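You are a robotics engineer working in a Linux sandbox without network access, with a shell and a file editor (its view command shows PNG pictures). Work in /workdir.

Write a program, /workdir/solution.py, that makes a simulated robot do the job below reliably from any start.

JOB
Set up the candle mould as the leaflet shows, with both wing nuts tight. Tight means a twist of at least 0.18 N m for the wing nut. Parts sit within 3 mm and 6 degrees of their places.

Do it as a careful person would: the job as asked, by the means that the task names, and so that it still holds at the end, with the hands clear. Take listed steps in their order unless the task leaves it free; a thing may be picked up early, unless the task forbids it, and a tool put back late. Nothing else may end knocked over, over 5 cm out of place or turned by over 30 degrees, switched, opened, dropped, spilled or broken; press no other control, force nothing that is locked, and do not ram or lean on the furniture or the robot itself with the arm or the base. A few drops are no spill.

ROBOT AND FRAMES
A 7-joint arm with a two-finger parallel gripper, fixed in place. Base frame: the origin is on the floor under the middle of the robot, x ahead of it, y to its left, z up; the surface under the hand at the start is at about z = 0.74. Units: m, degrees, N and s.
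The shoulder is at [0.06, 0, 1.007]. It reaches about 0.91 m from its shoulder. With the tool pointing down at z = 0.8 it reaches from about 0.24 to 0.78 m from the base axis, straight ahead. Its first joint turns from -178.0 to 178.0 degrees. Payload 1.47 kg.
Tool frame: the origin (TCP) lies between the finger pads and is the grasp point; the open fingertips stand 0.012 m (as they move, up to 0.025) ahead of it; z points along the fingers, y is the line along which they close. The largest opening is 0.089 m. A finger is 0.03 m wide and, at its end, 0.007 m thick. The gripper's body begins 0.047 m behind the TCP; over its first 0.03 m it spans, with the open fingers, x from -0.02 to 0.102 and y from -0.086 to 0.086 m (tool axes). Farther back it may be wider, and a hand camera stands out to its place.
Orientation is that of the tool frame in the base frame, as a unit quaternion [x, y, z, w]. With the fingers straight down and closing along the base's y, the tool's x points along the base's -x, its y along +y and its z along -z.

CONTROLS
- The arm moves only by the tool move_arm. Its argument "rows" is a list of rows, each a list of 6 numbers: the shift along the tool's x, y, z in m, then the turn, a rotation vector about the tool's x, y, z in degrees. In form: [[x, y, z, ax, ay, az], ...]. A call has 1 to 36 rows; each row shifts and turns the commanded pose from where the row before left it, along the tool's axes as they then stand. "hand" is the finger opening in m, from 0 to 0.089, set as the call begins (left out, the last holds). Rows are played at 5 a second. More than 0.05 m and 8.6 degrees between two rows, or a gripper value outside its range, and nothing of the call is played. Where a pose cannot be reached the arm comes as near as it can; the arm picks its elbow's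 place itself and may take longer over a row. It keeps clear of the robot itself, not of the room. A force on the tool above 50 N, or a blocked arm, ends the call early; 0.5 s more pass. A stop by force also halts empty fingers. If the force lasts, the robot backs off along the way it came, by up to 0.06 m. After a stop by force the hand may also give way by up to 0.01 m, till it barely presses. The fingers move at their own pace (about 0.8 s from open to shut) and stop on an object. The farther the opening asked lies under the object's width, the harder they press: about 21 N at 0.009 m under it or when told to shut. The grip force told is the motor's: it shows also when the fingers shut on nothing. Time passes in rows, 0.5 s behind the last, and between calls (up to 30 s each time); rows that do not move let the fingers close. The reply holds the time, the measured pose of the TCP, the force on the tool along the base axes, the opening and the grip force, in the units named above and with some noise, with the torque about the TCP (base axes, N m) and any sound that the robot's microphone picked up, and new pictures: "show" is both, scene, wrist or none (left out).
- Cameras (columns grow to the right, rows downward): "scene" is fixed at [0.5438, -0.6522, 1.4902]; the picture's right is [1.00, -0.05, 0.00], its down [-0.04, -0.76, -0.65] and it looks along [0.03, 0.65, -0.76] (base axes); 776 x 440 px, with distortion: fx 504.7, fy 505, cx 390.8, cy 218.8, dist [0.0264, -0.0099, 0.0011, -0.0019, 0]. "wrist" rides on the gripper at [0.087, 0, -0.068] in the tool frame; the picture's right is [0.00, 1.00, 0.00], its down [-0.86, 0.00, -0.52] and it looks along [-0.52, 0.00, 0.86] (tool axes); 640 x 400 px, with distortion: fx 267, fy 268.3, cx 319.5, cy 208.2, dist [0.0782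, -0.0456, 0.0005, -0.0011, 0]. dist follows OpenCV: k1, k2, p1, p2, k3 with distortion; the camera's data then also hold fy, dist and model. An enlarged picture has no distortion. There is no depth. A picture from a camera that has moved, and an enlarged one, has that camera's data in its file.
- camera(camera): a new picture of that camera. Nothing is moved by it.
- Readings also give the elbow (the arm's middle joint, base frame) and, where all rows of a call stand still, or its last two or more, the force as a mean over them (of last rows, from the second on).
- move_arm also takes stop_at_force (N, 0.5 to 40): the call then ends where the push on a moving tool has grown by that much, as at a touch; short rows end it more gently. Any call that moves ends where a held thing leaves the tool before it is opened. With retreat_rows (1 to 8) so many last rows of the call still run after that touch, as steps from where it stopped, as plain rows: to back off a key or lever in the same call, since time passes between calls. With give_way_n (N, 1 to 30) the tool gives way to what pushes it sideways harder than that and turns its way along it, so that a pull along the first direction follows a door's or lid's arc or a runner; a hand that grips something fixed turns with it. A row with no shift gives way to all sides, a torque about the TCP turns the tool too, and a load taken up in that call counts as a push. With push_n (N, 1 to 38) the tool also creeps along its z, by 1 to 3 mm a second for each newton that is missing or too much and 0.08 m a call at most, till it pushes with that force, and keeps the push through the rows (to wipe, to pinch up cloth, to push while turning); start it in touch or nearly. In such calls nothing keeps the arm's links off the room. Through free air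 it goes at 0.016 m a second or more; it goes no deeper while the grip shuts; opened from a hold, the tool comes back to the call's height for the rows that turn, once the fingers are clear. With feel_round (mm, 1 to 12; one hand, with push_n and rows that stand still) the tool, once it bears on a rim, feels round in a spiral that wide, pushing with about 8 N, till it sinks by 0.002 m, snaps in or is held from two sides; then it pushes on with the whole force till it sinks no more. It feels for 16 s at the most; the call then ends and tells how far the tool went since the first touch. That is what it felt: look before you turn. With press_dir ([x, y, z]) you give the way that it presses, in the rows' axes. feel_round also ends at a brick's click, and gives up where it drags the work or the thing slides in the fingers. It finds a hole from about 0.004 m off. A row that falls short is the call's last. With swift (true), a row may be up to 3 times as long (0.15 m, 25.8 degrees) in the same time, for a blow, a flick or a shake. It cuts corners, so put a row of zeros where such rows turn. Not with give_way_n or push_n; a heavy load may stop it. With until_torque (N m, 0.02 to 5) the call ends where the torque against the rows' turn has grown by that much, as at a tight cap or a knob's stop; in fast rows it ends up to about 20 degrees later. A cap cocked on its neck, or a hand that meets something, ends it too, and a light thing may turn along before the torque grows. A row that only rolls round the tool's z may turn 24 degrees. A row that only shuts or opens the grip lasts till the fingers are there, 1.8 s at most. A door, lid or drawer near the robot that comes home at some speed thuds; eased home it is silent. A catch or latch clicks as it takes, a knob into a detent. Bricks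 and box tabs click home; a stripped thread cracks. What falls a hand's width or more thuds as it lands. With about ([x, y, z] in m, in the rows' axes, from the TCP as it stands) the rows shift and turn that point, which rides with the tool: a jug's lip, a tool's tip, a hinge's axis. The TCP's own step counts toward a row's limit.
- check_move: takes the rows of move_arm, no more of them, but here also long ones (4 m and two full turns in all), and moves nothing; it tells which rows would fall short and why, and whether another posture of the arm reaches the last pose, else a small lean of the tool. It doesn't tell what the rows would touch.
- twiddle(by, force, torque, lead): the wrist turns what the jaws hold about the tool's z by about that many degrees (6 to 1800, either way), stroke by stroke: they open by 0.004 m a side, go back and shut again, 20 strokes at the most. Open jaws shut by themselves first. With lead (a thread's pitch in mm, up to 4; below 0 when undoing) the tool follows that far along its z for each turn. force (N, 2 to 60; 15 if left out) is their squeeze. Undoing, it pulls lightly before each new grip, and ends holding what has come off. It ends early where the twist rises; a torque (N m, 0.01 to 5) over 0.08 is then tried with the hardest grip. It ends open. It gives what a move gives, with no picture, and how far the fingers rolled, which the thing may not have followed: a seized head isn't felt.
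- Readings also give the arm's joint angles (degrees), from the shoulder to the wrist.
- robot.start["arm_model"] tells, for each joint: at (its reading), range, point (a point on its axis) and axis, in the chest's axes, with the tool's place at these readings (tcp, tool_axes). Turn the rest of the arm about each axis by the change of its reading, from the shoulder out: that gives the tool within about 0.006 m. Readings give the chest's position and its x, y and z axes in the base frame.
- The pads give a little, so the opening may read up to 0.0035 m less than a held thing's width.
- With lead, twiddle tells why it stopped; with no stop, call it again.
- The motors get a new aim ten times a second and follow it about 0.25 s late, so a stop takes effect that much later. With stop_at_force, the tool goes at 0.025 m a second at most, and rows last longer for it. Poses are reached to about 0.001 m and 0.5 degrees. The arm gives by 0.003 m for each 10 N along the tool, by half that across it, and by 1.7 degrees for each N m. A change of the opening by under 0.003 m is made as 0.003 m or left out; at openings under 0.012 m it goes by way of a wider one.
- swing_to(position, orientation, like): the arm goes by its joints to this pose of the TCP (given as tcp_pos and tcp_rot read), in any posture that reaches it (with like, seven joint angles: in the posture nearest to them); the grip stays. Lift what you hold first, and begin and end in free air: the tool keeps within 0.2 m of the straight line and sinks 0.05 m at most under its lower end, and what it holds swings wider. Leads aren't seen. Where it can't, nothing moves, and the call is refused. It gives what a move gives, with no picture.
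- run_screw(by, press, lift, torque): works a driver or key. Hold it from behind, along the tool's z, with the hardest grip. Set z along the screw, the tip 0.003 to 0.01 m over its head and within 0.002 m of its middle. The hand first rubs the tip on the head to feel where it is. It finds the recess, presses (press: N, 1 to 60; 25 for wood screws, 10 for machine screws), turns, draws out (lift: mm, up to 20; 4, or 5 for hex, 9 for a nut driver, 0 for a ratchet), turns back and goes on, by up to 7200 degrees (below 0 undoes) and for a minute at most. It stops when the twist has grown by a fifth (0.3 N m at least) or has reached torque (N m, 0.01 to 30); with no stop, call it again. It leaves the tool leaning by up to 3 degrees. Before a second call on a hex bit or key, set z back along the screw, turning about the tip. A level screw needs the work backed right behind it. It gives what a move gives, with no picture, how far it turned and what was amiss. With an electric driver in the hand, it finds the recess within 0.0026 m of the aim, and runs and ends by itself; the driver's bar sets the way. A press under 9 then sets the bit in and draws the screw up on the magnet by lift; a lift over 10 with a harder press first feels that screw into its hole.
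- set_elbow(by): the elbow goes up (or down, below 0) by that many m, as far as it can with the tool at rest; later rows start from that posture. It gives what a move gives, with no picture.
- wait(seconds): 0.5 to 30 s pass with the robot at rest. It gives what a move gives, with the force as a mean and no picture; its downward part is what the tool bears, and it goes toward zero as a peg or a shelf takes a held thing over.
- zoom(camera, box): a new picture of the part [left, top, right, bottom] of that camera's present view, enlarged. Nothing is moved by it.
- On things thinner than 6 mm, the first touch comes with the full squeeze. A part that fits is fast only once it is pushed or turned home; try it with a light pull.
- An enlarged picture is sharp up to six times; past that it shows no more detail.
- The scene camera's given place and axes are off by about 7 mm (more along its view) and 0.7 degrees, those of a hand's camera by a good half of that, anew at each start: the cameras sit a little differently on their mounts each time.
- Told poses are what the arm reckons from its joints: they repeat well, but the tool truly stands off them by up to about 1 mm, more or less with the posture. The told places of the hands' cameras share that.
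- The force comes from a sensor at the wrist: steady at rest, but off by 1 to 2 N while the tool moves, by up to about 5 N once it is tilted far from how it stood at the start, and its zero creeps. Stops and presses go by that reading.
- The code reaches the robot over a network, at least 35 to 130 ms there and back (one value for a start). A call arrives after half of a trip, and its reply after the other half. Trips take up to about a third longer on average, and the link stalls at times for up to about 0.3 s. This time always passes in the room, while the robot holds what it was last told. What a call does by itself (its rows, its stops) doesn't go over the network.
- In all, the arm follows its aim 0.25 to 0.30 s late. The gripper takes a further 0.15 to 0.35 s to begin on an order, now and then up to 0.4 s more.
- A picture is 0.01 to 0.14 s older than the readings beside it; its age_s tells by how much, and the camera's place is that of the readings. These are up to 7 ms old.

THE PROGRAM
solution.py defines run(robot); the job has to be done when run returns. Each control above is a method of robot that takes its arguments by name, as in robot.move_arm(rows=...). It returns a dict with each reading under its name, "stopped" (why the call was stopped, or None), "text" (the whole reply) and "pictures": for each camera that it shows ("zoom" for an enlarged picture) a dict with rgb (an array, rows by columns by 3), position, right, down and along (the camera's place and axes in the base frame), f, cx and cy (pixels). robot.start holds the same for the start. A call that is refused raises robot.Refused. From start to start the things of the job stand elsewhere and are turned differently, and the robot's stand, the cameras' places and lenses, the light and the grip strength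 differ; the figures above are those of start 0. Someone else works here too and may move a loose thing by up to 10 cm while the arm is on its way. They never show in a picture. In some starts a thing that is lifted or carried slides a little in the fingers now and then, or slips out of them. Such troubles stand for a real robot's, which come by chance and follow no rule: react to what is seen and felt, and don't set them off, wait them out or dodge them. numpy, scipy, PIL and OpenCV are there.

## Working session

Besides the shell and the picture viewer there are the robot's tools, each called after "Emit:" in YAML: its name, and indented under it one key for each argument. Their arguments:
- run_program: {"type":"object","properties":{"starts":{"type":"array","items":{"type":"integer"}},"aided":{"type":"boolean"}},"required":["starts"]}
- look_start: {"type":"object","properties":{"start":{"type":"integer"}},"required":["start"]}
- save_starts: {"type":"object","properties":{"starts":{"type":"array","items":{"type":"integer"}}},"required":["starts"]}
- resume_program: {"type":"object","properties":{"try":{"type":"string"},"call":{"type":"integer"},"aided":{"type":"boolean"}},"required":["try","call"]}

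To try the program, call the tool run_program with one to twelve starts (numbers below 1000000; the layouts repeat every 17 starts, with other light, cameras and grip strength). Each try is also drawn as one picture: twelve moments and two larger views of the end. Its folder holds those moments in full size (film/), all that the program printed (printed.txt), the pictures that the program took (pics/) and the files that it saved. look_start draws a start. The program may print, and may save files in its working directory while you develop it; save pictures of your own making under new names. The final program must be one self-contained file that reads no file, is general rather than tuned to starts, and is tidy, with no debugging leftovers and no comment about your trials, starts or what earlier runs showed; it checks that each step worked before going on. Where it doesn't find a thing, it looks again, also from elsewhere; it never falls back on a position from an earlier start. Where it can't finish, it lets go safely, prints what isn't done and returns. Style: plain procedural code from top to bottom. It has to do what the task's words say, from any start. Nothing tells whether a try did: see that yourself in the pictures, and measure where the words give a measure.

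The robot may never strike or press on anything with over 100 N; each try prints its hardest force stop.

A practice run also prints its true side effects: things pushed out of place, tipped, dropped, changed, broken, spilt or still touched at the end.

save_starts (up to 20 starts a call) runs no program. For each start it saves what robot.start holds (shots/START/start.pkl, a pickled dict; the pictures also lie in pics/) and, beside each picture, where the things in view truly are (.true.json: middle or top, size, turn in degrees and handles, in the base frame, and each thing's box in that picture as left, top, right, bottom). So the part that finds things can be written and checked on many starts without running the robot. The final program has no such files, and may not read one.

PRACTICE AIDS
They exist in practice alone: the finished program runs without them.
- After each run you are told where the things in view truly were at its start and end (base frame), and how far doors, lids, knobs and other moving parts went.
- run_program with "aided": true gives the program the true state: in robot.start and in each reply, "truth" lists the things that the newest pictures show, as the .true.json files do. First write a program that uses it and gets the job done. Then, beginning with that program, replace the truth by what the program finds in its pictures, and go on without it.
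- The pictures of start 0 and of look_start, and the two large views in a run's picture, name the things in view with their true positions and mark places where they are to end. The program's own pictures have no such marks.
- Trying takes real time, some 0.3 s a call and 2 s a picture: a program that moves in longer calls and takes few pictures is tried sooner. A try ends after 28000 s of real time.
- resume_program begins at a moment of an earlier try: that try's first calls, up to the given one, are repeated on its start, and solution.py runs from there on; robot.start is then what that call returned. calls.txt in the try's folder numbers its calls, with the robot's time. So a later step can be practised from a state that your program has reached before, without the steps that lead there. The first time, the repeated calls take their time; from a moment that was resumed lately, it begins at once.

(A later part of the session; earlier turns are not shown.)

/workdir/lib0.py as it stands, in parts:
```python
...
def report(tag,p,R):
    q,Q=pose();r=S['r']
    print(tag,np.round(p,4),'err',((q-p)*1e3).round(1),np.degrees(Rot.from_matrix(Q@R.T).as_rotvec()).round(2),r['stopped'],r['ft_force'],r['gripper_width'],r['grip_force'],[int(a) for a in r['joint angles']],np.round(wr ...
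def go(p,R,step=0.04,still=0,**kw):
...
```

Emit:
run_program:
  starts: [102,103,104,105,106,107,108,109,110]
  aided: true

```text
start 102: the program ran to its end; ended at 38 s after 27 calls; force stops 0; side effects: none; picture: runs/015_start102/film.png
truly, at the start (base frame, m): round seal middle [0.644, -0.338, 0.752], turned -49.0 degrees; round mould tube middle [0.863, 0.264, 0.78], turned -135.0 degrees; wick pin middle [0.536, 0.219, 0.797], turned 85.0 degrees; square seal middle [0.481, -0.086, 0.752], turned -27.0 degrees; square mould tube middle [0.6, 0.434, 0.78], turned 152.0 degrees; wick pin middle [0.531, 0.169, 0.797], turned 85.0 degrees; six-sided seal middle [0.705, -0.207, 0.752], turned 88.0 degrees; six-sided mould tube middle [0.673, 0.188, 0.78], turned 22.0 degrees; wick pin middle [0.527, 0.12, 0.797], turned 85.0 degrees; wick bridge middle [0.812, 0.023, 0.747], turned -100.0 degrees; wing nut middle [0.551, -0.304, 0.748], turned 125.0 degrees; wing nut middle [0.514, -0.195, 0.748], turned 124.0 degrees; mould base middle [0.655, 0.0, 0.81], turned -90.0 degrees
truly, at the end (base frame, m): round seal middle [0.644, -0.338, 0.752], turned -49.0 degrees; round mould tube middle [0.863, 0.264, 0.78], turned -135.0 degrees; wick pin middle [0.536, 0.219, 0.797], turned 85.0 degrees; square seal middle [0.481, -0.086, 0.752], turned -27.0 degrees; square mould tube middle [0.6, 0.434, 0.78], turned 152.0 degrees; wick pin middle [0.531, 0.169, 0.797], turned 85.0 degrees; six-sided seal middle [0.705, -0.207, 0.752], turned 88.0 degrees; six-sided mould tube middle [0.673, 0.188, 0.78], turned 22.0 degrees; wick pin middle [0.527, 0.12, 0.797], turned 85.0 degrees; wick bridge middle [0.812, 0.023, 0.747],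 turned -100.0 degrees; wing nut middle [0.551, -0.304, 0.748], turned 125.0 degrees; wing nut middle [0.514, -0.195, 0.748], turned 124.0 degrees; mould base middle [0.655, 0.0, 0.81], turned -90.0 degrees; pin block middle [0.531, 0.169, 0.748], turned -95.0 degrees; leaflet middle [0.998, -0.008, 0.873], turned -85.0 degrees
swing [0.5  0.   1.05] err [-0.5  0.   0. ] [-0.11 -0.11 -0.11] None [0.0, -0.1, -0.1] 0.0888 0.0 [-1, -7, 1, 111, 0, 75, 0] [0.465 0.114]
raw [0.4995 0.     1.05  ] err [ 0.1 -0.2  0.2] [ 0.   -0.   -0.11] None [-0.1, -0.2, -0.1] 0.0 22.7 [-1, -7, 1, 111, 0, 75, 0] [0.465 0.203]
go [0.4515 0.     1.0063] err [ 0.3 -0.3  0.1] [ 0.09 -0.04  0.13] None [0.1, 0.0, 0.1] 0.0 22.3 [0, -31, 0, 146, 0, 45, 0] [ 0.313 -0.134]
go [ 0.3807 -0.2246  1.0063] err [-0.2  0.1 -0.4] [ 0.11 -0.09  0.03] None [0.0, 0.1, 0.1] 0.0 22.8 [-22, -32, -11, 146, -8, 45, 6] [0.312 0.009]
go [ 0.5858 -0.382   1.0016] err [ 0.2  0.4 -0. ] [-0.21  0.53 -0.01] None [-0.1, -0.2, 0.0] 0.0 22.5 [-21, 17, -15, 98, 6, 39, -4] [ 0.513 -0.156]
go [ 0.6957 -0.1351  1.0016] err [0.5 0.  0.7] [ 0.23  0.01 -0.18] None [-0.2, -0.1, -0.1] 0.0 23.0 [-7, 16, -5, 98, 2, 39, -1] [0.513 0.266]
go [0.6957 0.1351 1.0016] err [-1.1  0.5 -0.1] [-0.23 -0.24  0.29] None [0.2, -0.2, 0.0] 0.0 22.8 [7, 16, 5, 99, -2, 38, 1] [ 0.51  -0.329]
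go [0.5858 0.382  1.0016] err [-0.4  0.1 -0.4] [-0.09  0.08 -0.21] None [0.0, 0.1, 0.1] 0.0 22.7 [22, 17, 15, 98, -7, 39, 5] [0.512 0.207]
go [0.3685 0.241  1.0063] err [ 0.6 -0.5 -0.6] [ 0.45 -0.06 -0.01] None [0.0, -0.1, -0.2] 0.0 22.5 [23, -32, 13, 146, 11, 45, -8] [0.311 0.007]
go [0.655  0.0082 0.9753] err [0.8 0.1 0.6] [-0.08  0.08  0.32] None [-0.1, 0.0, 0.0] 0.0 22.4 [8, 24, -9, 82, 4, 72, -92] [  0.563 -89.526]
go [0.5358 0.     0.9349] err [-0.4  0.9  0.5] [ 0.15 -0.24 -0.07] None [-0.1, -0.3, -0.1] 0.0 22.9 [2, -11, -4, 155, -9, -3, 7] [0.267 0.23 ]
go [0.6632 0.     0.9753] err [ 0.8  0.1 -0.1] [-0.57 -0.11  0.  ] None [0.0, -0.1, -0.1] 0.0 22.9 [10, 26, -13, 80, 5, 73, -3] [0.57  0.009]
go [0.655  0.0591 0.9663] err [-0.3 -0.4  0.5] [0.29 0.17 0.05] None [-0.1, -0.3, -0.1] 0.0 23.0 [34, 31, -29, 79, -4, 75, 99] [ 0.571 95.93 ]
go [ 0.6487 -0.0053  0.9753] err [-0.5 -0.  -0.4] [-0.04  0.11 -0.23] None [0.1, 0.1, 0.0] 0.0 22.0 [26, 26, -34, 84, 15, 73, 130] [  0.556 139.713]

start 103: the program ran to its end; ended at 38 s after 27 calls; force stops 0; side effects: none; picture: runs/015_start103/film.png
truly, at the start (base frame, m): round seal middle [0.603, -0.346, 0.752], turned 78.0 degrees; round mould tube middle [0.768, 0.309, 0.78], turned 49.0 degrees; wick pin middle [0.465, 0.279, 0.797], turned 101.0 degrees; square seal middle [0.705, -0.014, 0.752], turned -145.0 degrees; square mould tube middle [0.655, 0.231, 0.78], turned -143.0 degrees; wick pin middle [0.474, 0.229, 0.797], turned 101.0 degrees; six-sided seal middle [0.68, -0.21, 0.752], turned 33.0 degrees; six-sided mould tube middle [0.429, 0.028, 0.78], turned -117.0 degrees; wick pin middle [0.484, 0.18, 0.797], turned 101.0 degrees; wick bridge middle [0.784, -0.009, 0.747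], turned 96.0 degrees; wing nut middle [0.475, -0.126, 0.748], turned -33.0 degrees; wing nut middle [0.63, -0.483, 0.748], turned 148.0 degrees; pin block middle [0.474, 0.229, 0.748], turned -79.0 degrees; mould base middle [0.605, 0.0, 0.81], turned -90.0 degrees
truly, at the end (base frame, m): round seal middle [0.603, -0.346, 0.752], turned 78.0 degrees; round mould tube middle [0.768, 0.309, 0.78], turned 49.0 degrees; wick pin middle [0.465, 0.279, 0.797], turned 101.0 degrees; square seal middle [0.705, -0.014, 0.752], turned -145.0 degrees; square mould tube middle [0.655, 0.231, 0.78], turned -143.0 degrees; wick pin middle [0.474, 0.229, 0.797], turned 101.0 degrees; six-sided seal middle [0.68, -0.21, 0.752], turned 33.0 degrees; six-sided mould tube middle [0.429, 0.028, 0.78], turned -117.0 degrees; wick pin middle [0.484, 0.18, 0.797], turned 101.0 degrees; wick bridge middle [0.784, -0.009, 0.747], turned 96.0 degrees; wing nut middle [0.475, -0.126, 0.748], turned -33.0 degrees; wing nut middle [0.63, -0.483, 0.748], turned 148.0 degrees; mould base middle [0.605, 0.0, 0.81], turned -90.0 degrees; pin block middle [0.474, 0.229, 0.748], turned -79.0 degrees; leaflet middle [0.938, -0.045, 0.873], turned -86.0 degrees
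swing [0.5  0.   1.05] err [ 0.2 -0.6  0.3] [ 0.11  0.11 -0.34] None [0.0, -0.3, -0.1] 0.0888 0.1 [5, -7, -5, 111, 0, 76, 0] [0.466 0.266]
raw [ 0.5002 -0.0006  1.0503] err [-0.1  0.3  0. ] [-0.11  0.    0.11] None [-0.3, -0.1, -0.1] 0.0 20.8 [5, -7, -5, 111, 0, 76, 0] [0.466 0.19 ]
go [0.4515 0.     1.0063] err [-0.4  0.4 -1. ] [-0.15 -0.15  0.21] None [-0.1, -0.3, 0.1] 0.0 20.5 [0, -31, 0, 146, 0, 45, 0] [ 0.311 -0.191]
go [ 0.3807 -0.2246  1.0063] err [ 0.2 -1.1 -0. ] [-0.03 -0.16  0.02] None [-0.2, 0.0, -0.4] 0.0 20.9 [-22, -32, -11, 145, -9, 45, 7] [ 0.313 -0.107]
go [ 0.5858 -0.382   1.0016] err [-0.3  0.6 -1.8] [0.41 0.36 0.27] None [-0.1, -0.2, -0.5] 0.0 20.7 [-21, 17, -16, 98, 8, 40, -5] [ 0.513 -0.168]
go [ 0.6957 -0.1351  1.0016] err [ 1.8 -0.6 -0.2] [-0.14 -0.32 -0.25] None [-0.6, -0.3, -0.2] 0.0 20.2 [-6, 17, -6, 99, 2, 38, -1] [0.512 0.185]
go [0.6957 0.1351 1.0016] err [0.1 0.6 0.2] [-0.13  0.02 -0.27] None [-0.2, -0.1, 0.2] 0.0 21.1 [8, 16, 4, 99, -2, 39, 1] [0.512 0.233]
go [0.5858 0.382  1.0016] err [-1.3 -0.6  0.2] [0.01 0.35 0.06] None [0.0, -0.3, 0.5] 0.0 20.7 [22, 17, 14, 99, -6, 39, 4] [0.512 0.053]
go [0.3685 0.241  1.0063] err [ 0.1 -0.6 -0.6] [ 0.24 -0.14 -0.04] None [-0.2, 0.0, 0.0] 0.0 20.8 [23, -32, 12, 146, 10, 45, -8] [0.311 0.   ]
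go [0.605  0.0082 0.9753] err [0.8 0.9 1. ] [-0.08  0.08  0.16] None [0.1, -0.1, -0.1] 0.0 20.8 [12, 14, -13, 97, 3, 68, -91] [  0.518 -89.207]
go [0.4858 0.     0.9349] err [ 0.4 -0.7 -0.1] [ 0.04  0.12 -0.11] None [-0.3, -0.3, 0.2] 0.0 20.9 [0, -22, -1, 164, -4, -2, 3] [0.22  0.036]
go [0.6132 0.     0.9753] err [-0.3  0.7  0.7] [-0.11 -0.23  0.23] None [0.0, -0.1, -0.5] 0.0 20.7 [3, 15, -4, 95, 1, 68, 0] [ 0.523 -0.157]
go [0.605  0.0591 0.9663] err [0.4 0.4 0.1] [-0.19 -0.2  -0.21] None [0.1, 0.0, -0.4] 0.0 20.8 [24, 18, -12, 94, -16, 72, 108] [ 0.526 96.855]
go [ 0.5987 -0.0053  0.9753] err [-0.3 -1.3 -0.7] [0.18 0.19 0.13] None [0.4, -0.2, -0.4] 0.0 20.0 [16, 13, -19, 99, 5, 68, 135] [  0.511 139.165]

start 104: the program ran to its end; ended at 37 s after 27 calls; force stops 0; side effects: none; picture: runs/015_start104/film.png
truly, at the start (base frame, m): round seal middle [0.66, -0.233, 0.752], turned -150.0 degrees; round mould tube middle [0.825, 0.422, 0.78], turned 16.0 degrees; wick pin middle [0.539, 0.357, 0.797], turned 68.0 degrees; square seal middle [0.456, -0.044, 0.752], turned 117.0 degrees; square mould tube middle [0.626, 0.333, 0.78], turned -46.0 degrees; wick pin middle [0.52, 0.311, 0.797], turned 68.0 degrees; six-sided seal middle [0.749, -0.189, 0.752], turned 31.0 degrees; six-sided mould tube middle [0.686, 0.5, 0.78], turned -7.0 degrees; wick pin middle [0.501, 0.265, 0.797], turned 68.0 degrees; wick bridge middle [0.725, -0.001, 0.747], turned 102.0 degrees; wing nut middle [0.593, -0.313, 0.748], turned 15.0 degrees; wing nut middle [0.556, -0.122, 0.748], turned -150.0 degrees
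truly, at the end (base frame, m): round seal middle [0.66, -0.233, 0.752], turned -150.0 degrees; round mould tube middle [0.825, 0.422, 0.78], turned 16.0 degrees; wick pin middle [0.539, 0.357, 0.797], turned 68.0 degrees; square seal middle [0.456, -0.044, 0.752], turned 117.0 degrees; square mould tube middle [0.626, 0.333, 0.78], turned -46.0 degrees; wick pin middle [0.52, 0.311, 0.797], turned 68.0 degrees; six-sided seal middle [0.749, -0.189, 0.752], turned 31.0 degrees; six-sided mould tube middle [0.686, 0.5, 0.78], turned -7.0 degrees; wick pin middle [0.501, 0.265, 0.797], turned 68.0 degrees; wick bridge middle [0.725, -0.001, 0.747], turned 102.0 degrees; wing nut middle [0.593, -0.313, 0.748], turned 15.0 degrees; wing nut middle [0.556, -0.122, 0.748], turned -150.0 degrees; mould base middle [0.605, 0.05, 0.81], turned -90.0 degrees; leaflet middle [0.926, 0.102, 0.873], turned -89.0 degrees; pin block middle [0.52, 0.311, 0.748], turned -112.0 degrees
swing [0.5  0.   1.05] err [0.1 0.9 0.7] [ 0.11 -0.23  0.11] None [0.0, -0.2, -0.2] 0.0888 0.0 [-1, -7, 1, 111, 0, 75, 0] [0.465 0.003]
raw [0.5001 0.0009 1.0507] err [ 0.2 -0.5  0. ] [ 0.    0.   -0.11] None [-0.3, -0.1, -0.3] 0.0 20.4 [-1, -7, 1, 111, 0, 75, 0] [0.465 0.052]
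go [0.4515 0.     1.0063] err [-0.7 -0.  -0.7] [-0.36  0.08  0.05] None [-0.2, 0.3, -0.2] 0.0 19.8 [-1, -31, 1, 146, 0, 45, 0] [ 0.312 -0.172]
go [ 0.3807 -0.2246  1.0063] err [-0.1 -0.8 -0.5] [ 0.26 -0.01  0.05] None [-0.1, 0.2, 0.1] 0.0 20.5 [-23, -31, -10, 145, -8, 45, 6] [ 0.313 -0.072]
go [ 0.5858 -0.382   1.0016] err [ 0.5 -0.2 -1.1] [ 0.21  0.14 -0.26] None [-0.3, 0.3, -0.1] 0.0 20.4 [-22, 17, -15, 98, 7, 39, -4] [0.513 0.282]
go [ 0.6957 -0.1351  1.0016] err [-1.1  0.5 -0.3] [-0.42  0.07  0.14] None [0.0, 0.7, -0.1] 0.0 20.2 [-7, 16, -5, 99, 1, 39, -1] [ 0.51 -0.29]
go [0.6957 0.1351 1.0016] err [-0.1 -0.6  1. ] [0.15 0.05 0.03] None [-0.2, 0.2, 0.7] 0.0 20.7 [6, 16, 5, 99, -2, 39, 1] [ 0.512 -0.006]
go [0.5858 0.382  1.0016] err [-1.2  0.4  0.7] [ 0.01 -0.03  0.05] None [-0.2, -0.3, 0.1] 0.0 20.1 [21, 17, 15, 99, -7, 39, 4] [0.511 0.032]
go [0.3685 0.241  1.0063] err [ 1.2  0.6 -0.8] [ 0.29  0.12 -0.12] None [0.0, 0.8, 0.2] 0.0 20.7 [23, -32, 13, 145, 11, 45, -8] [0.313 0.176]
go [0.6042 0.0582 0.9753] err [-0.2 -0.3  1.8] [-0.16 -0.01 -0.05] None [-0.4, -0.1, 0.4] 0.0 20.3 [13, 14, -8, 97, 2, 68, -90] [  0.519 -89.115]
go [0.4863 0.0391 0.9349] err [ 0.  -0.  -0.3] [-0.1  -0.18  0.09] None [-0.8, 0.6, 0.8] 0.0 19.7 [5, -21, 0, 164, 0, -2, 0] [ 0.221 -0.143]
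go [0.6132 0.0508 0.9753] err [-0.3  0.6  0.2] [-0.23  0.1  -0.08] None [-0.2, 0.1, -0.2] 0.0 20.2 [4, 16, 0, 94, 0, 68, 0] [0.526 0.153]
go [0.5996 0.1088 0.9663] err [ 0.4 -0.1  0.7] [ 0.21 -0.29  0.08] None [0.0, -0.1, 0.3] 0.0 20.6 [26, 18, -8, 93, -17, 72, 109] [ 0.527 96.443]
go [0.5992 0.0442 0.9753] err [-0.1 -0.2 -0.3] [0.19 0.45 0.04] None [0.0, 0.2, -0.4] 0.0 20.5 [17, 14, -14, 98, 4, 68, 136] [  0.514 139.381]

start 105: the program ran to its end; ended at 36 s after 27 calls; force stops 0; side effects: none; picture: runs/015_start105/film.png
truly, at the start (base frame, m): round seal middle [0.733, -0.488, 0.752], turned 70.0 degrees; round mould tube middle [0.759, 0.243, 0.78], turned 103.0 degrees; wick pin middle [0.678, 0.237, 0.797], turned 88.0 degrees; square seal middle [0.717, -0.268, 0.752], turned 108.0 degrees; square mould tube middle [0.626, 0.312, 0.78], turned -147.0 degrees; wick pin middle [0.677, 0.187, 0.797], turned 88.0 degrees; six-sided seal middle [0.586, -0.301, 0.752], turned -52.0 degrees; six-sided mould tube middle [0.382, 0.113, 0.78], turned 99.0 degrees; wick pin middle [0.675, 0.137, 0.797], turned 88.0 degrees; wick bridge middle [0.529, 0.017, 0.747], turned -89.0 degrees; wing nut middle [0.776, -0.065, 0.748], turned -71.0 degrees; wing nut middle [0.521, -0.388, 0.748], turned 79.0 degrees; mould base middle [0.605, -0.05, 0.81], turned -90.0 degrees; pin block middle [0.677, 0.187, 0.748], turned -92.0 degrees
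truly, at the end (base frame, m): round seal middle [0.733, -0.488, 0.752], turned 70.0 degrees; round mould tube middle [0.759, 0.243, 0.78], turned 103.0 degrees; wick pin middle [0.678, 0.237, 0.797], turned 88.0 degrees; square seal middle [0.717, -0.268, 0.752], turned 108.0 degrees; square mould tube middle [0.626, 0.312, 0.78], turned -147.0 degrees; wick pin middle [0.677, 0.187, 0.797], turned 88.0 degrees; six-sided seal middle [0.586, -0.301, 0.752], turned -52.0 degrees; six-sided mould tube middle [0.382, 0.113, 0.78], turned 99.0 degrees; wick pin middle [0.675, 0.137, 0.797], turned 88.0 degrees; wick bridge middle [0.529, 0.017, 0.747], turned -89.0 degrees; wing nut middle [0.776, -0.065, 0.748], turned -71.0 degrees; wing nut middle [0.521, -0.388, 0.748], turned 79.0 degrees; mould base middle [0.605, -0.05, 0.81], turned -90.0 degrees; pin block middle [0.677, 0.187, 0.748], turned -92.0 degrees; leaflet middle [0.942, -0.095, 0.873], turned -84.0 degrees
swing [0.5  0.   1.05] err [ 0.  -0.4  1. ] [-0.23 -0.11 -0.11] None [-0.1, 0.0, 0.4] 0.0888 0.1 [1, -7, -1, 111, 0, 76, 0] [0.466 0.062]
raw [ 0.5    -0.0004  1.051 ] err [ 0.2  0.3 -0.5] [-0.   -0.11  0.  ] None [0.2, -0.1, -0.1] 0.0 15.6 [2, -7, -1, 111, 0, 75, 0] [0.465 0.101]
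go [0.4515 0.     1.0063] err [-0.4  0.1 -0.3] [0.21 0.19 0.15] None [0.2, -0.4, 0.1] 0.0 15.5 [0, -31, 0, 146, 0, 45, 0] [ 0.313 -0.06 ]
go [ 0.3807 -0.2246  1.0063] err [-1.   0.3 -0.5] [ 0.01 -0.05  0.01] None [-0.3, -0.3, 0.3] 0.0 15.2 [-22, -32, -11, 146, -9, 45, 7] [ 0.311 -0.051]
go [ 0.5858 -0.382   1.0016] err [ 1.  -0.1 -0.1] [ 0.18 -0.06  0.14] None [-0.5, 0.0, 0.5] 0.0 15.5 [-21, 17, -16, 98, 8, 39, -5] [ 0.513 -0.003]
go [ 0.6957 -0.1351  1.0016] err [ 0.3 -0.3 -1.1] [-0.26  0.06 -0.05] None [0.0, -0.6, 0.2] 0.0 15.2 [-6, 16, -6, 99, 2, 39, -1] [ 0.512 -0.082]
go [0.6957 0.1351 1.0016] err [ 0.4 -0.   0.6] [-0.07 -0.09 -0.49] None [0.4, -0.4, 0.4] 0.0 15.3 [8, 16, 4, 99, -2, 39, 1] [0.512 0.401]
go [0.5858 0.382  1.0016] err [-1.5 -0.4  0.9] [-0.04  0.07  0.17] None [0.9, -0.6, 0.3] 0.0 15.7 [22, 17, 14, 99, -6, 39, 4] [ 0.511 -0.104]
go [0.3685 0.241  1.0063] err [ 0.9 -1.5 -0.8] [0.19 0.21 0.21] None [0.8, -0.2, 0.4] 0.0 15.4 [23, -32, 12, 146, 11, 46, -9] [ 0.312 -0.341]
go [ 0.6058 -0.0418  0.9753] err [-0.1 -0.4  0.9] [-0.01 -0.16 -0.27] None [0.1, 0.1, 0.1] 0.0 15.5 [10, 15, -16, 97, 4, 68, -92] [  0.518 -88.908]
go [ 0.4863 -0.0391  0.9349] err [-0.8 -0.4  0.2] [-0.03  0.19 -0.02] None [0.0, -0.4, 0.6] 0.0 15.5 [-4, -21, -2, 164, -7, -1, 5] [ 0.222 -0.063]
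go [ 0.6132 -0.0508  0.9753] err [ 0.6  0.7 -0.3] [0.  0.  0.2] None [0.0, 0.0, 0.0] 0.0 15.8 [1, 16, -7, 94, 2, 68, -1] [ 0.526 -0.125]
go [0.6104 0.0088 0.9663] err [-0.1 -0.2  0.6] [0.1  0.07 0.04] None [-0.9, 0.2, 0.4] 0.0 15.3 [25, 19, -19, 93, -13, 72, 106] [ 0.528 96.479]
go [ 0.5982 -0.0547  0.9753] err [-0.2 -0.3 -0.1] [ 0.03 -0.11 -0.06] None [0.1, 0.4, 0.0] 0.0 15.4 [17, 14, -25, 99, 6, 67, 134] [  0.512 139.469]

start 106: the program ran to its end; ended at 37 s after 27 calls; force stops 0; side effects: none; picture: runs/015_start106/film.png
truly, at the start (base frame, m): round seal middle [0.439, -0.236, 0.752], turned -113.0 degrees; round mould tube middle [0.532, 0.248, 0.78], turned 70.0 degrees; wick pin middle [0.611, 0.335, 0.797], turned 119.0 degrees; square seal middle [0.532, -0.359, 0.752], turned -99.0 degrees; square mould tube middle [0.405, 0.252, 0.78], turned 11.0 degrees; wick pin middle [0.636, 0.292, 0.797], turned 119.0 degrees; six-sided seal middle [0.754, -0.416, 0.752], turned 28.0 degrees; six-sided mould tube middle [0.748, 0.174, 0.78], turned -177.0 degrees; wick pin middle [0.661, 0.248, 0.797], turned 119.0 degrees; wick bridge middle [0.746, -0.17, 0.747], turned -100.0 degrees; wing nut middle [0.751, 0.071, 0.748], turned -175.0 degrees; wing nut middle [0.669, -0.229, 0.748], turned -115.0 degrees
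truly, at the end (base frame, m): round seal middle [0.439, -0.236, 0.752], turned -113.0 degrees; round mould tube middle [0.532, 0.248, 0.78], turned 70.0 degrees; wick pin middle [0.611, 0.335, 0.797], turned 119.0 degrees; square seal middle [0.532, -0.359, 0.752], turned -99.0 degrees; square mould tube middle [0.405, 0.252, 0.78], turned 11.0 degrees; wick pin middle [0.636, 0.292, 0.797], turned 119.0 degrees; six-sided mould tube middle [0.748, 0.174, 0.78], turned -177.0 degrees; wick pin middle [0.661, 0.248, 0.797], turned 119.0 degrees; wick bridge middle [0.746, -0.17, 0.747], turned -100.0 degrees; wing nut middle [0.751, 0.071, 0.748], turned -175.0 degrees; wing nut middle [0.669, -0.229, 0.748], turned -115.0 degrees; mould base middle [0.605, 0.05, 0.81], turned -90.0 degrees; pin block middle [0.636, 0.292, 0.748], turned -61.0 degrees; leaflet middle [0.923, -0.039, 0.873], turned -86.0 degrees
swing [0.5  0.   1.05] err [-0.1 -0.1  0.2] [-0.11  0.23  0.23] None [0.1, -0.3, 0.0] 0.089 0.1 [-4, -7, 4, 111, 0, 76, 0] [ 0.466 -0.242]
raw [ 0.4999 -0.0001  1.0502] err [ 0.1 -0.3 -0.1] [-0.   -0.   -0.11] None [0.2, 0.0, -0.1] 0.0 21.8 [-4, -7, 4, 111, 0, 76, 0] [ 0.466 -0.166]
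go [0.4515 0.     1.0063] err [-0.1  0.9 -0.4] [ 0.13 -0.28 -0.09] None [0.3, 0.0, -0.5] 0.0 20.9 [0, -31, 0, 146, 0, 45, 0] [0.311 0.257]
go [ 0.3807 -0.2246  1.0063] err [-0.1 -1.1 -0.2] [ 0.27 -0.02 -0.06] None [0.0, 0.4, -0.8] 0.0 21.0 [-22, -32, -12, 145, -9, 45, 7] [0.314 0.002]
go [ 0.5858 -0.382   1.0016] err [0.7 1.3 0.9] [-0.36  0.23  0.22] None [0.0, 0.1, -1.0] 0.0 21.4 [-21, 17, -16, 99, 7, 39, -4] [ 0.512 -0.266]
go [ 0.6957 -0.1351  1.0016] err [ 0.6 -0.5  0.3] [-0.   -0.08 -0.22] None [0.3, -0.2, -0.8] 0.0 21.7 [-6, 16, -6, 99, 2, 39, -1] [0.512 0.181]
go [0.6957 0.1351 1.0016] err [-0.4  0.1  0.9] [ 0.3  -0.3   0.06] None [0.3, -0.1, -0.5] 0.0 21.7 [7, 16, 4, 99, -1, 38, 1] [0.51  0.059]
go [0.5858 0.382  1.0016] err [ 0.1  0.4 -1.5] [-0.51  0.42  0.09] None [0.6, -0.4, -0.1] 0.0 21.9 [23, 17, 14, 98, -7, 40, 4] [ 0.514 -0.132]
go [0.3685 0.241  1.0063] err [-1.1 -0.3 -1.2] [ 0.47 -0.06 -0.11] None [0.4, -0.2, -0.3] 0.0 22.1 [24, -32, 12, 146, 10, 45, -8] [0.309 0.279]
go [0.6042 0.0582 0.9753] err [1.  0.1 1.7] [-0.15 -0.17  0.03] None [0.2, -0.2, 0.0] 0.0 21.4 [14, 14, -9, 96, 2, 68, -90] [  0.519 -89.164]
go [0.4863 0.0391 0.9349] err [-0.8 -0.   0.1] [-0.02 -0.17 -0.13] None [0.5, 0.1, -0.7] 0.0 21.9 [5, -21, 0, 164, 0, -2, 0] [0.221 0.08 ]
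go [0.6132 0.0508 0.9753] err [ 0.9  0.1 -0.3] [-0.02  0.34  0.26] None [0.0, -0.2, 0.0] 0.0 21.5 [5, 16, 0, 94, 0, 69, 0] [ 0.528 -0.253]
go [0.5996 0.1088 0.9663] err [-0.3  0.4  0.3] [ 0.03 -0.12  0.13] None [-0.3, 0.1, -0.7] 0.0 21.6 [27, 18, -9, 94, -17, 72, 108] [ 0.527 96.461]
go [0.5992 0.0442 0.9753] err [ 0.3 -0.6 -0.2] [ 0.04 -0.11 -0.11] None [-0.1, -0.2, 0.0] 0.0 21.5 [18, 13, -15, 99, 4, 67, 136] [  0.512 139.486]

start 107: the program ran to its end; ended at 35 s after 27 calls; force stops 0; side effects: none; picture: runs/015_start107/film.png
truly, at the start (base frame, m): round seal middle [0.692, -0.303, 0.752], turned 72.0 degrees; round mould tube middle [0.755, 0.113, 0.78], turned 118.0 degrees; wick pin middle [0.454, 0.257, 0.797], turned 114.0 degrees; square seal middle [0.592, -0.465, 0.752], turned -159.0 degrees; square mould tube middle [0.736, 0.263, 0.78], turned -39.0 degrees; wick pin middle [0.474, 0.211, 0.797], turned 114.0 degrees; six-sided seal middle [0.499, -0.134, 0.752], turned 174.0 degrees; six-sided mould tube middle [0.709, -0.138, 0.78], turned 70.0 degrees; wick pin middle [0.494, 0.165, 0.797], turned 114.0 degrees; wick bridge middle [0.807, -0.174, 0.747], turned -87.0 degrees; wing nut middle [0.492, -0.276, 0.748], turned 138.0 degrees; wing nut middle [0.621, -0.248, 0.748], turned -152.0 degrees
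truly, at the end (base frame, m): round seal middle [0.692, -0.303, 0.752], turned 72.0 degrees; round mould tube middle [0.755, 0.113, 0.78], turned 118.0 degrees; wick pin middle [0.454, 0.257, 0.797], turned 114.0 degrees; square seal middle [0.592, -0.465, 0.752], turned -159.0 degrees; square mould tube middle [0.736, 0.263, 0.78], turned -39.0 degrees; wick pin middle [0.474, 0.211, 0.797], turned 114.0 degrees; six-sided seal middle [0.499, -0.134, 0.752], turned 174.0 degrees; six-sided mould tube middle [0.709, -0.138, 0.78], turned 70.0 degrees; wick pin middle [0.494, 0.165, 0.797], turned 114.0 degrees; wick bridge middle [0.807, -0.174, 0.747], turned -87.0 degrees; wing nut middle [0.492, -0.276, 0.748], turned 138.0 degrees; wing nut middle [0.621, -0.248, 0.748], turned -152.0 degrees; mould base middle [0.605, -0.05, 0.81], turned -90.0 degrees; pin block middle [0.474, 0.211, 0.748], turned -66.0 degrees; leaflet middle [0.958, -0.007, 0.873], turned -86.0 degrees
swing [0.5  0.   1.05] err [0.2 0.4 0.5] [-0.11  0.    0.11] None [0.2, -0.3, 0.1] 0.089 0.0 [-3, -7, 3, 111, 0, 76, 0] [ 0.466 -0.063]
raw [0.5002 0.0004 1.0505] err [-0.1 -0.1 -0.1] [-0.   -0.   -0.11] None [-0.2, -0.2, 0.2] 0.0 21.7 [-3, -7, 3, 111, 0, 76, 0] [0.466 0.039]
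go [0.4515 0.     1.0063] err [-0.5  0.6 -0.4] [ 0.13  0.08 -0.09] None [0.6, -0.1, 0.7] 0.0 22.5 [0, -31, 0, 146, 0, 45, 0] [0.312 0.215]
go [ 0.3807 -0.2246  1.0063] err [ 1.1 -1.1 -0.1] [ 0.15 -0.34  0.06] None [0.6, -0.2, 0.4] 0.0 21.3 [-21, -31, -12, 145, -9, 45, 7] [0.313 0.008]
go [ 0.5858 -0.382   1.0016] err [-0.2  0.5 -0.5] [-0.35  0.46 -0.03] None [0.3, 0.1, 0.3] 0.0 21.7 [-20, 17, -16, 99, 7, 39, -4] [ 0.512 -0.185]
go [ 0.6957 -0.1351  1.0016] err [0.2 1.1 1.3] [ 0.2  -0.1  -0.06] None [0.6, -0.4, 0.3] 0.0 21.8 [-6, 16, -6, 99, 3, 39, -1] [0.512 0.238]
go [0.6957 0.1351 1.0016] err [-1.4 -0.9 -0.6] [ 0.   -0.08  0.22] None [0.6, 0.0, 0.8] 0.0 21.9 [8, 16, 4, 99, -1, 38, 0] [ 0.51  -0.258]
go [0.5858 0.382  1.0016] err [0.3 0.2 0.4] [-0.22  0.04 -0.13] None [0.9, -0.4, 0.6] 0.0 22.2 [23, 17, 14, 98, -7, 39, 4] [0.513 0.051]
go [0.3685 0.241  1.0063] err [-0.8 -0.2 -1.5] [0.49 0.05 0.27] None [0.5, -0.3, 0.5] 0.0 21.5 [24, -32, 12, 146, 10, 45, -8] [ 0.31  -0.066]
go [ 0.6058 -0.0418  0.9753] err [-0.1 -0.8  2.3] [-0.24  0.09 -0.19] None [0.0, 0.1, 0.0] 0.0 22.4 [10, 15, -17, 96, 4, 68, -92] [  0.519 -89.034]
go [ 0.4863 -0.0391  0.9349] err [-0.1 -0.4 -0.9] [ 0.03 -0.17 -0.23] None [1.0, -0.4, 0.8] 0.0 22.1 [-4, -21, -3, 164, -9, -2, 6] [0.221 0.169]
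go [ 0.6132 -0.0508  0.9753] err [0.3 0.5 0.5] [-0.01 -0.11  0.08] None [0.1, -0.1, 0.0] 0.0 21.8 [1, 16, -7, 94, 2, 68, -1] [ 0.526 -0.034]
go [0.6104 0.0088 0.9663] err [-0.4 -0.1 -0.2] [-0.14 -0.11  0.41] None [-0.4, 0.0, -0.2] 0.0 22.6 [26, 19, -20, 94, -13, 71, 106] [ 0.526 96.114]
go [ 0.5982 -0.0547  0.9753] err [ 0.4 -0.6 -0.2] [ 0.11  0.03 -0.21] None [-0.1, 0.0, 0.1] 0.0 22.0 [18, 14, -26, 98, 7, 68, 134] [  0.513 139.587]

start 108: the program ran to its end; ended at 38 s after 27 calls; force stops 0; side effects: none; picture: runs/015_start108/film.png
truly, at the start (base frame, m): round seal middle [0.553, -0.018, 0.752], turned -138.0 degrees; round mould tube middle [0.664, 0.526, 0.78], turned -20.0 degrees; wick pin middle [0.473, 0.473, 0.797], turned 127.0 degrees; square seal middle [0.727, 0.063, 0.752], turned 97.0 degrees; square mould tube middle [0.437, 0.561, 0.78], turned -54.0 degrees; wick pin middle [0.503, 0.432, 0.797], turned 127.0 degrees; six-sided seal middle [0.863, -0.015, 0.752], turned 176.0 degrees; six-sided mould tube middle [0.69, 0.305, 0.78], turned -83.0 degrees; wick pin middle [0.533, 0.392, 0.797], turned 127.0 degrees; wick bridge middle [0.485, 0.194, 0.747], turned 106.0 degrees; wing nut middle [0.753, -0.107, 0.748], turned -136.0 degrees; wing nut middle [0.487, -0.186, 0.748], turned -175.0 degrees; pin block middle [0.503, 0.432, 0.748], turned -53.0 degrees; mould base middle [0.605, 0.2, 0.81], turned -90.0 degrees
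truly, at the end (base frame, m): round seal middle [0.553, -0.018, 0.752], turned -138.0 degrees; round mould tube middle [0.664, 0.526, 0.78], turned -20.0 degrees; wick pin middle [0.473, 0.473, 0.797], turned 127.0 degrees; square seal middle [0.727, 0.063, 0.752], turned 97.0 degrees; square mould tube middle [0.437, 0.561, 0.78], turned -54.0 degrees; wick pin middle [0.503, 0.432, 0.797], turned 127.0 degrees; six-sided seal middle [0.863, -0.015, 0.752], turned 176.0 degrees; six-sided mould tube middle [0.69, 0.305, 0.78], turned -83.0 degrees; wick pin middle [0.533, 0.392, 0.797], turned 127.0 degrees; wick bridge middle [0.485, 0.194, 0.747], turned 106.0 degrees; wing nut middle [0.753, -0.107, 0.748], turned -136.0 degrees; wing nut middle [0.487, -0.186, 0.748], turned -175.0 degrees; mould base middle [0.605, 0.2, 0.81], turned -90.0 degrees; pin block middle [0.503, 0.432, 0.748], turned -53.0 degrees; leaflet middle [0.956, 0.245, 0.873], turned -92.0 degrees
swing [0.5  0.   1.05] err [0.4 0.2 0.1] [ 0.   -0.34  0.  ] None [0.0, -0.1, 0.1] 0.0889 0.1 [3, -7, -2, 111, 0, 75, 0] [0.464 0.026]
raw [0.5004 0.0002 1.0501] err [ 0.  -0.2  0. ] [-0.    0.    0.11] None [0.2, -0.2, 0.0] 0.0 18.0 [3, -7, -2, 111, 0, 75, 0] [ 0.464 -0.115]
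go [0.4515 0.     1.0063] err [-1.   0.5 -0. ] [-0.05  0.42 -0.36] None [0.3, 0.2, 0.1] 0.0 17.8 [0, -31, 0, 145, 0, 45, 0] [0.314 0.389]
go [ 0.3807 -0.2246  1.0063] err [ 0.7 -1.1  0.2] [-0.1  -0.02 -0.01] None [0.8, -0.2, 0.0] 0.0 18.1 [-21, -31, -11, 145, -9, 45, 7] [ 0.313 -0.093]
go [ 0.5858 -0.382   1.0016] err [ 1.4  0.8 -0.4] [ 0.34 -0.23  0.3 ] None [0.0, -0.4, 0.0] 0.0 18.0 [-21, 17, -16, 98, 8, 39, -5] [0.512 0.022]
go [ 0.6957 -0.1351  1.0016] err [ 0.2  0.9 -1.2] [-0.25 -0.06 -0.16] None [-0.1, 0.0, -0.1] 0.0 17.7 [-5, 16, -6, 99, 2, 38, -1] [0.511 0.123]
go [0.6957 0.1351 1.0016] err [-0.6 -0.   1.1] [0.22 0.42 0.05] None [0.1, -0.1, 0.2] 0.0 18.0 [8, 16, 3, 98, -1, 39, 0] [0.513 0.092]
go [0.5858 0.382  1.0016] err [-0.4  0.2 -0.8] [-0.27 -0.24 -0.03] None [0.2, 0.1, 0.1] 0.0 17.6 [23, 17, 14, 99, -7, 39, 4] [ 0.511 -0.097]
go [0.3685 0.241  1.0063] err [ 0.3 -0.9 -0.7] [0.25 0.11 0.09] None [0.5, -0.3, 0.2] 0.0 18.0 [24, -32, 12, 146, 10, 45, -8] [ 0.312 -0.124]
go [0.6022 0.2077 0.9753] err [-0.1 -0.2  0.4] [-0.32 -0.06 -0.2 ] None [0.3, -0.2, 0.0] 0.0 18.4 [20, 21, 1, 87, 0, 71, -88] [  0.549 -89.005]
go [0.4931 0.1589 0.9349] err [ 0.1 -0.7 -0. ] [0.19 0.11 0.16] None [0.6, 0.3, 0.2] 0.0 18.1 [20, -14, 1, 157, 8, -3, -7] [ 0.254 -0.048]
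go [0.6127 0.2028 0.9753] err [-0.   0.2 -0.2] [-0.11 -0.02 -0.  ] None [0.3, 0.1, 0.2] 0.0 18.3 [13, 23, 8, 85, -3, 71, 2] [0.556 0.019]
go [0.5847 0.2554 0.9663] err [ 0.2  0.1 -0. ] [ 0.18 -0.2   0.16] None [0.3, 0.0, 0.0] 0.0 18.2 [38, 25, -5, 84, -17, 74, 107] [ 0.557 96.005]
go [0.6009 0.1929 0.9753] err [-1.  -0.1  0.7] [-0.11  0.2   0.11] None [0.5, -0.2, 0.3] 0.0 18.4 [29, 20, -11, 89, 4, 70, 136] [  0.543 139.395]

start 109: the program ran to its end; ended at 39 s after 27 calls; force stops 0; side effects: none; picture: runs/015_start109/film.png
truly, at the start (base frame, m): round seal middle [0.758, -0.444, 0.752], turned -170.0 degrees; round mould tube middle [0.9, 0.179, 0.78], turned 52.0 degrees; wick pin middle [0.575, 0.083, 0.797], turned 79.0 degrees; square seal middle [0.711, -0.293, 0.752], turned -1.0 degrees; square mould tube middle [0.669, 0.145, 0.78], turned 100.0 degrees; wick pin middle [0.566, 0.034, 0.797], turned 79.0 degrees; six-sided seal middle [0.41, -0.445, 0.752], turned 10.0 degrees; six-sided mould tube middle [0.591, 0.255, 0.78], turned 127.0 degrees; wick pin middle [0.557, -0.016, 0.797], turned 79.0 degrees; wick bridge middle [0.759, 0.065, 0.747], turned 99.0 degrees; wing nut middle [0.722, -0.163, 0.748], turned -8.0 degrees; wing nut middle [0.497, -0.156, 0.748], turned -23.0 degrees; mould base middle [0.605, -0.2, 0.81], turned -90.0 degrees; pin block middle [0.566, 0.034, 0.748], turned -101.0 degrees
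truly, at the end (base frame, m): round seal middle [0.758, -0.444, 0.752], turned -170.0 degrees; round mould tube middle [0.9, 0.179, 0.78], turned 52.0 degrees; wick pin middle [0.575, 0.083, 0.797], turned 79.0 degrees; square seal middle [0.711, -0.293, 0.752], turned -1.0 degrees; square mould tube middle [0.669, 0.145, 0.78], turned 100.0 degrees; wick pin middle [0.566, 0.034, 0.797], turned 79.0 degrees; six-sided mould tube middle [0.591, 0.255, 0.78], turned 127.0 degrees; wick pin middle [0.557, -0.016, 0.797], turned 79.0 degrees; wick bridge middle [0.759, 0.065, 0.747], turned 99.0 degrees; wing nut middle [0.722, -0.163, 0.748], turned -8.0 degrees; wing nut middle [0.497, -0.156, 0.748], turned -23.0 degrees; mould base middle [0.605, -0.2, 0.81], turned -90.0 degrees; pin block middle [0.566, 0.034, 0.748], turned -101.0 degrees; leaflet middle [0.943, -0.292, 0.873], turned -92.0 degrees
swing [0.5  0.   1.05] err [0.  0.6 0. ] [ 0.   -0.23  0.  ] None [0.1, -0.2, 0.0] 0.0887 0.1 [-5, -7, 5, 111, 0, 75, 0] [0.464 0.078]
raw [0.5    0.0006 1.05  ] err [ 0.1 -0.2  0.1] [0. 0. 0.] None [0.2, 0.0, -0.4] 0.0 18.5 [-5, -7, 5, 111, 0, 75, 0] [0.465 0.052]
go [0.4515 0.     1.0063] err [-0.1  0.3 -0.2] [0.   0.19 0.  ] None [0.3, 0.1, -0.7] 0.0 18.6 [0, -31, 0, 145, 0, 45, 0] [0.313 0.041]
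go [ 0.3807 -0.2246  1.0063] err [-0.4 -0.9  0.9] [ 0.1  -0.2  -0.07] None [0.3, -0.1, -0.3] 0.0 18.9 [-22, -32, -11, 145, -9, 46, 7] [ 0.313 -0.006]
go [ 0.5858 -0.382   1.0016] err [ 0.6  0.6 -1.5] [-0.18  0.43  0.27] None [0.5, 0.1, -0.9] 0.0 18.0 [-21, 17, -16, 98, 7, 39, -4] [ 0.512 -0.341]
go [ 0.6957 -0.1351  1.0016] err [0.6 0.  1.3] [-0.16 -0.32 -0.14] None [0.3, 0.1, -0.7] 0.0 18.9 [-6, 16, -6, 99, 2, 38, -1] [0.511 0.101]
go [0.6957 0.1351 1.0016] err [0.1 0.4 1.2] [0.25 0.17 0.06] None [0.1, 0.0, -0.4] 0.0 18.4 [8, 16, 4, 98, -1, 39, 1] [0.513 0.096]
go [0.5858 0.382  1.0016] err [ 0.6 -0.5 -0.7] [ 0.3  -0.03 -0.16] None [-0.1, 0.1, -0.7] 0.0 18.4 [22, 17, 14, 99, -6, 38, 4] [0.511 0.177]
go [0.3685 0.241  1.0063] err [-0.  -0.3  0.7] [-0.48 -0.05  0.34] None [0.1, 0.2, -0.8] 0.0 18.4 [23, -32, 12, 145, 10, 46, -8] [ 0.314 -0.497]
go [ 0.6078 -0.1923  0.9753] err [-1.1 -1.5 -1.4] [ 0.29 -0.22 -0.05] None [0.1, -0.3, -0.1] 0.0 18.3 [0, 22, -25, 88, 10, 71, -95] [  0.547 -89.315]
go [ 0.4931 -0.1589  0.9349] err [-0.6  0.7  1.1] [-0.16  0.14  0.11] None [0.6, -0.1, -0.7] 0.0 18.5 [-14, -14, -10, 156, -24, -2, 19] [ 0.253 -0.167]
go [ 0.6127 -0.2028  0.9753] err [ 0.1  0.  -0.8] [ 0.25  0.07 -0.13] None [-0.2, 0.1, -0.3] 0.0 18.4 [0, 25, -26, 84, 11, 72, -7] [0.557 0.135]
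go [ 0.6253 -0.1446  0.9663] err [ 0.5 -0.3  0.8] [-0.46 -0.08 -0.  ] None [0.3, -0.2, 0.1] 0.0 19.0 [27, 33, -46, 84, 3, 73, 94] [ 0.558 96.176]
go [ 0.5973 -0.2028  0.9753] err [-0.1  0.1 -0.7] [ 0.19  0.27 -0.04] None [-0.1, -0.1, -0.2] 0.0 18.6 [19, 28, -51, 88, 23, 74, 125] [  0.544 139.517]

start 110: the program ran to its end; ended at 36 s after 27 calls; force stops 0; side effects: none; picture: runs/015_start110/film.png
truly, at the start (base frame, m): round seal middle [0.688, -0.065, 0.752], turned -103.0 degrees; round mould tube middle [0.443, 0.6, 0.78], turned 23.0 degrees; wick pin middle [0.494, 0.508, 0.797], turned 117.0 degrees; square seal middle [0.775, -0.002, 0.752], turned 87.0 degrees; square mould tube middle [0.664, 0.499, 0.78], turned -123.0 degrees; wick pin middle [0.516, 0.464, 0.797], turned 117.0 degrees; six-sided seal middle [0.589, -0.189, 0.752], turned 170.0 degrees; six-sided mould tube middle [0.404, 0.251, 0.78], turned 124.0 degrees; wick pin middle [0.539, 0.419, 0.797], turned 117.0 degrees; wick bridge middle [0.761, 0.248, 0.747], turned 123.0 degrees; wing nut middle [0.497, 0.092, 0.748], turned -58.0 degrees; wing nut middle [0.561, 0.006, 0.748], turned -115.0 degrees
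truly, at the end (base frame, m): round seal middle [0.688, -0.065, 0.752], turned -103.0 degrees; round mould tube middle [0.443, 0.6, 0.78], turned 23.0 degrees; wick pin middle [0.494, 0.508, 0.797], turned 117.0 degrees; square seal middle [0.775, -0.002, 0.752], turned 87.0 degrees; square mould tube middle [0.664, 0.499, 0.78], turned -123.0 degrees; wick pin middle [0.516, 0.464, 0.797], turned 117.0 degrees; six-sided seal middle [0.589, -0.189, 0.752], turned 170.0 degrees; six-sided mould tube middle [0.404, 0.251, 0.78], turned 124.0 degrees; wick pin middle [0.539, 0.419, 0.797], turned 117.0 degrees; wick bridge middle [0.761, 0.248, 0.747], turned 123.0 degrees; wing nut middle [0.497, 0.092, 0.748], turned -58.0 degrees; wing nut middle [0.561, 0.006, 0.748], turned -115.0 degrees; mould base middle [0.605, 0.2, 0.81], turned -90.0 degrees; pin block middle [0.516, 0.464, 0.748], turned -63.0 degrees; leaflet middle [0.957, 0.183, 0.873], turned -89.0 degrees
swing [0.5  0.   1.05] err [-0.1 -0.1  0. ] [0.   0.34 0.11] None [-0.1, 0.0, -0.2] 0.0888 0.0 [-6, -7, 5, 111, 0, 76, 0] [ 0.467 -0.128]
raw [ 0.4999 -0.0001  1.05  ] err [0.  0.3 0. ] [0. 0. 0.] None [0.1, 0.2, 0.1] 0.0 19.8 [-6, -7, 5, 111, 0, 76, 0] [ 0.467 -0.089]
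go [0.4515 0.     1.0063] err [-0.3 -0.3 -0.8] [ 0.13 -0.39 -0.09] None [0.2, 0.7, -0.3] 0.0 20.1 [0, -31, 0, 146, 0, 44, 0] [0.31  0.092]
go [ 0.3807 -0.2246  1.0063] err [ 0.4 -0.2  0.8] [-0.07  0.09 -0.01] None [-0.1, 0.9, 0.0] 0.0 20.2 [-22, -32, -11, 145, -9, 46, 7] [ 0.314 -0.021]
go [ 0.5858 -0.382   1.0016] err [0.2 0.6 0.1] [-0.02  0.12  0.19] None [-0.5, 1.0, -0.3] 0.0 19.8 [-21, 17, -16, 98, 7, 39, -4] [ 0.512 -0.157]
go [ 0.6957 -0.1351  1.0016] err [1.1 0.2 0.6] [ 0.01  0.03 -0.23] None [-0.1, 0.7, -0.6] 0.0 19.8 [-6, 17, -6, 98, 2, 39, -1] [0.513 0.242]
go [0.6957 0.1351 1.0016] err [-0.2 -0.4 -0.3] [-0.2  -0.1   0.06] None [-0.3, 0.6, -0.6] 0.0 19.7 [8, 16, 4, 99, -2, 38, 1] [ 0.511 -0.177]
go [0.5858 0.382  1.0016] err [-0.2  0.1  0.7] [ 0.19 -0.2   0.06] None [-0.2, 0.6, -0.8] 0.0 20.2 [22, 17, 14, 99, -6, 39, 4] [ 0.511 -0.026]
go [0.3685 0.241  1.0063] err [-0.8 -0.5  0.2] [0.04 0.03 0.06] None [-0.1, 0.3, -0.3] 0.0 19.8 [23, -32, 12, 146, 10, 46, -8] [ 0.312 -0.025]
go [0.6022 0.2077 0.9753] err [ 0.7 -0.2 -0.3] [-0.06  0.32 -0.36] None [-0.1, 0.1, 0.0] 0.0 19.5 [19, 21, 2, 87, 0, 71, -88] [  0.55  -88.874]
go [0.4931 0.1589 0.9349] err [-0.6 -1.   0.2] [-0.   -0.08  0.45] None [-0.3, 0.7, -0.8] 0.0 19.9 [20, -14, 1, 157, 8, -3, -7] [ 0.253 -0.434]
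go [0.6127 0.2028 0.9753] err [ 0.7 -0.   0.6] [-0.05 -0.36 -0.  ] None [-0.2, 0.2, 0.1] 0.0 19.9 [13, 23, 8, 85, -3, 71, 2] [ 0.556 -0.023]
go [0.5847 0.2554 0.9663] err [-0.5  0.2 -0.1] [ 0.12  0.21 -0.33] None [-0.2, 0.7, 0.2] 0.0 19.4 [37, 25, -5, 83, -17, 75, 107] [ 0.559 96.562]
go [0.6009 0.1929 0.9753] err [0.5 0.2 0.2] [-0.3  -0.17  0.11] None [0.2, 0.1, -0.3] 0.0 20.1 [29, 20, -11, 89, 3, 70, 137] [  0.543 139.372]
```

```bash
cd /workdir
sed -e 's/^    print(tag,np.round/    if 0: print(tag,np.round/' lib0.py > l.py; cat l.py exp1.py > solution.py
python3 - <<'E'
import pickle
for s in range(102,111):
    P=pickle.load(open(f'/workdir/runs/015_start{s}/pics.pkl','rb'))
    print(s,len(P[-1]),[t for t in P[-1] if 'leaf' in t['name']], P[0]['rgb'].shape,P[0]['f'],P[0]['cx'],P[0]['cy'],P[-2]['rgb'].shape)
E
ls runs/015_start102/pics | head -30
```

```text
102 15 [{'name': 'leaflet', 'centre': [0.998, -0.008, 0.873], 'size': [0.42, 0.193, 0.265], 'yaw': -85.0, 'tilt': 0, 'foot_top_z': [0.74, 1.005]}] (397, 640, 3) 247.4 313.1 211.7 (397, 640, 3)
103 15 [{'name': 'leaflet', 'centre': [0.938, -0.045, 0.873], 'size': [0.42, 0.193, 0.265], 'yaw': -86.0, 'tilt': 0, 'foot_top_z': [0.74, 1.005]}] (397, 640, 3) 247.4 313.1 211.7 (397, 640, 3)
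104 15 [{'name': 'leaflet', 'centre': [0.926, 0.102, 0.873], 'size': [0.42, 0.193, 0.265], 'yaw': -89.0, 'tilt': 0, 'foot_top_z': [0.74, 1.005]}] (397, 640, 3) 247.4 313.1 211.7 (397, 640, 3)
105 15 [{'name': 'leaflet', 'centre': [0.942, -0.095, 0.873], 'size': [0.42, 0.193, 0.265], 'yaw': -84.0, 'tilt': 0, 'foot_top_z': [0.74, 1.005]}] (397, 640, 3) 247.4 313.1 211.7 (397, 640, 3)
106 15 [{'name': 'leaflet', 'centre': [0.923, -0.039, 0.873], 'size': [0.42, 0.193, 0.265], 'yaw': -86.0, 'tilt': 0, 'foot_top_z': [0.74, 1.005]}] (397, 640, 3) 247.4 313.1 211.7 (397, 640, 3)
107 15 [{'name': 'leaflet', 'centre': [0.958, -0.007, 0.873], 'size': [0.42, 0.193, 0.265], 'yaw': -86.0, 'tilt': 0, 'foot_top_z': [0.74, 1.005]}] (397, 640, 3) 247.4 313.1 211.7 (397, 640, 3)
108 15 [{'name': 'leaflet', 'centre': [0.956, 0.245, 0.873], 'size': [0.42, 0.193, 0.265], 'yaw': -92.0, 'tilt': 0, 'foot_top_z': [0.74, 1.005]}] (397, 640, 3) 247.4 313.1 211.7 (397, 640, 3)
109 15 [{'name': 'leaflet', 'centre': [0.943, -0.292, 0.873], 'size': [0.42, 0.193, 0.265], 'yaw': -92.0, 'tilt': 0, 'foot_top_z': [0.74, 1.005]}] (397, 640, 3) 247.4 313.1 211.7 (397, 640, 3)
110 15 [{'name': 'leaflet', 'centre': [0.957, 0.183, 0.873], 'size': [0.42, 0.193, 0.265], 'yaw': -89.0, 'tilt': 0, 'foot_top_z': [0.74, 1.005]}] (397, 640, 3) 247.4 313.1 211.7 (397, 640, 3)
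000_scene.json
000_scene.png
000_wrist.json
000_wrist.png
005_zoom.json
005_zoom.png
007_zoom.json
007_zoom.png
010_zoom.json
010_zoom.png
012_zoom.json
012_zoom.png
014_zoom.json
014_zoom.png
017_zoom.json
017_zoom.png
019_zoom.json
019_zoom.png
020_wrist.json
020_wrist.png
023_zoom.json
023_zoom.png
025_zoom.json
025_zoom.png
028_zoom.json
028_zoom.png
030_zoom.json
030_zoom.png
033_zoom.json
033_zoom.png
```

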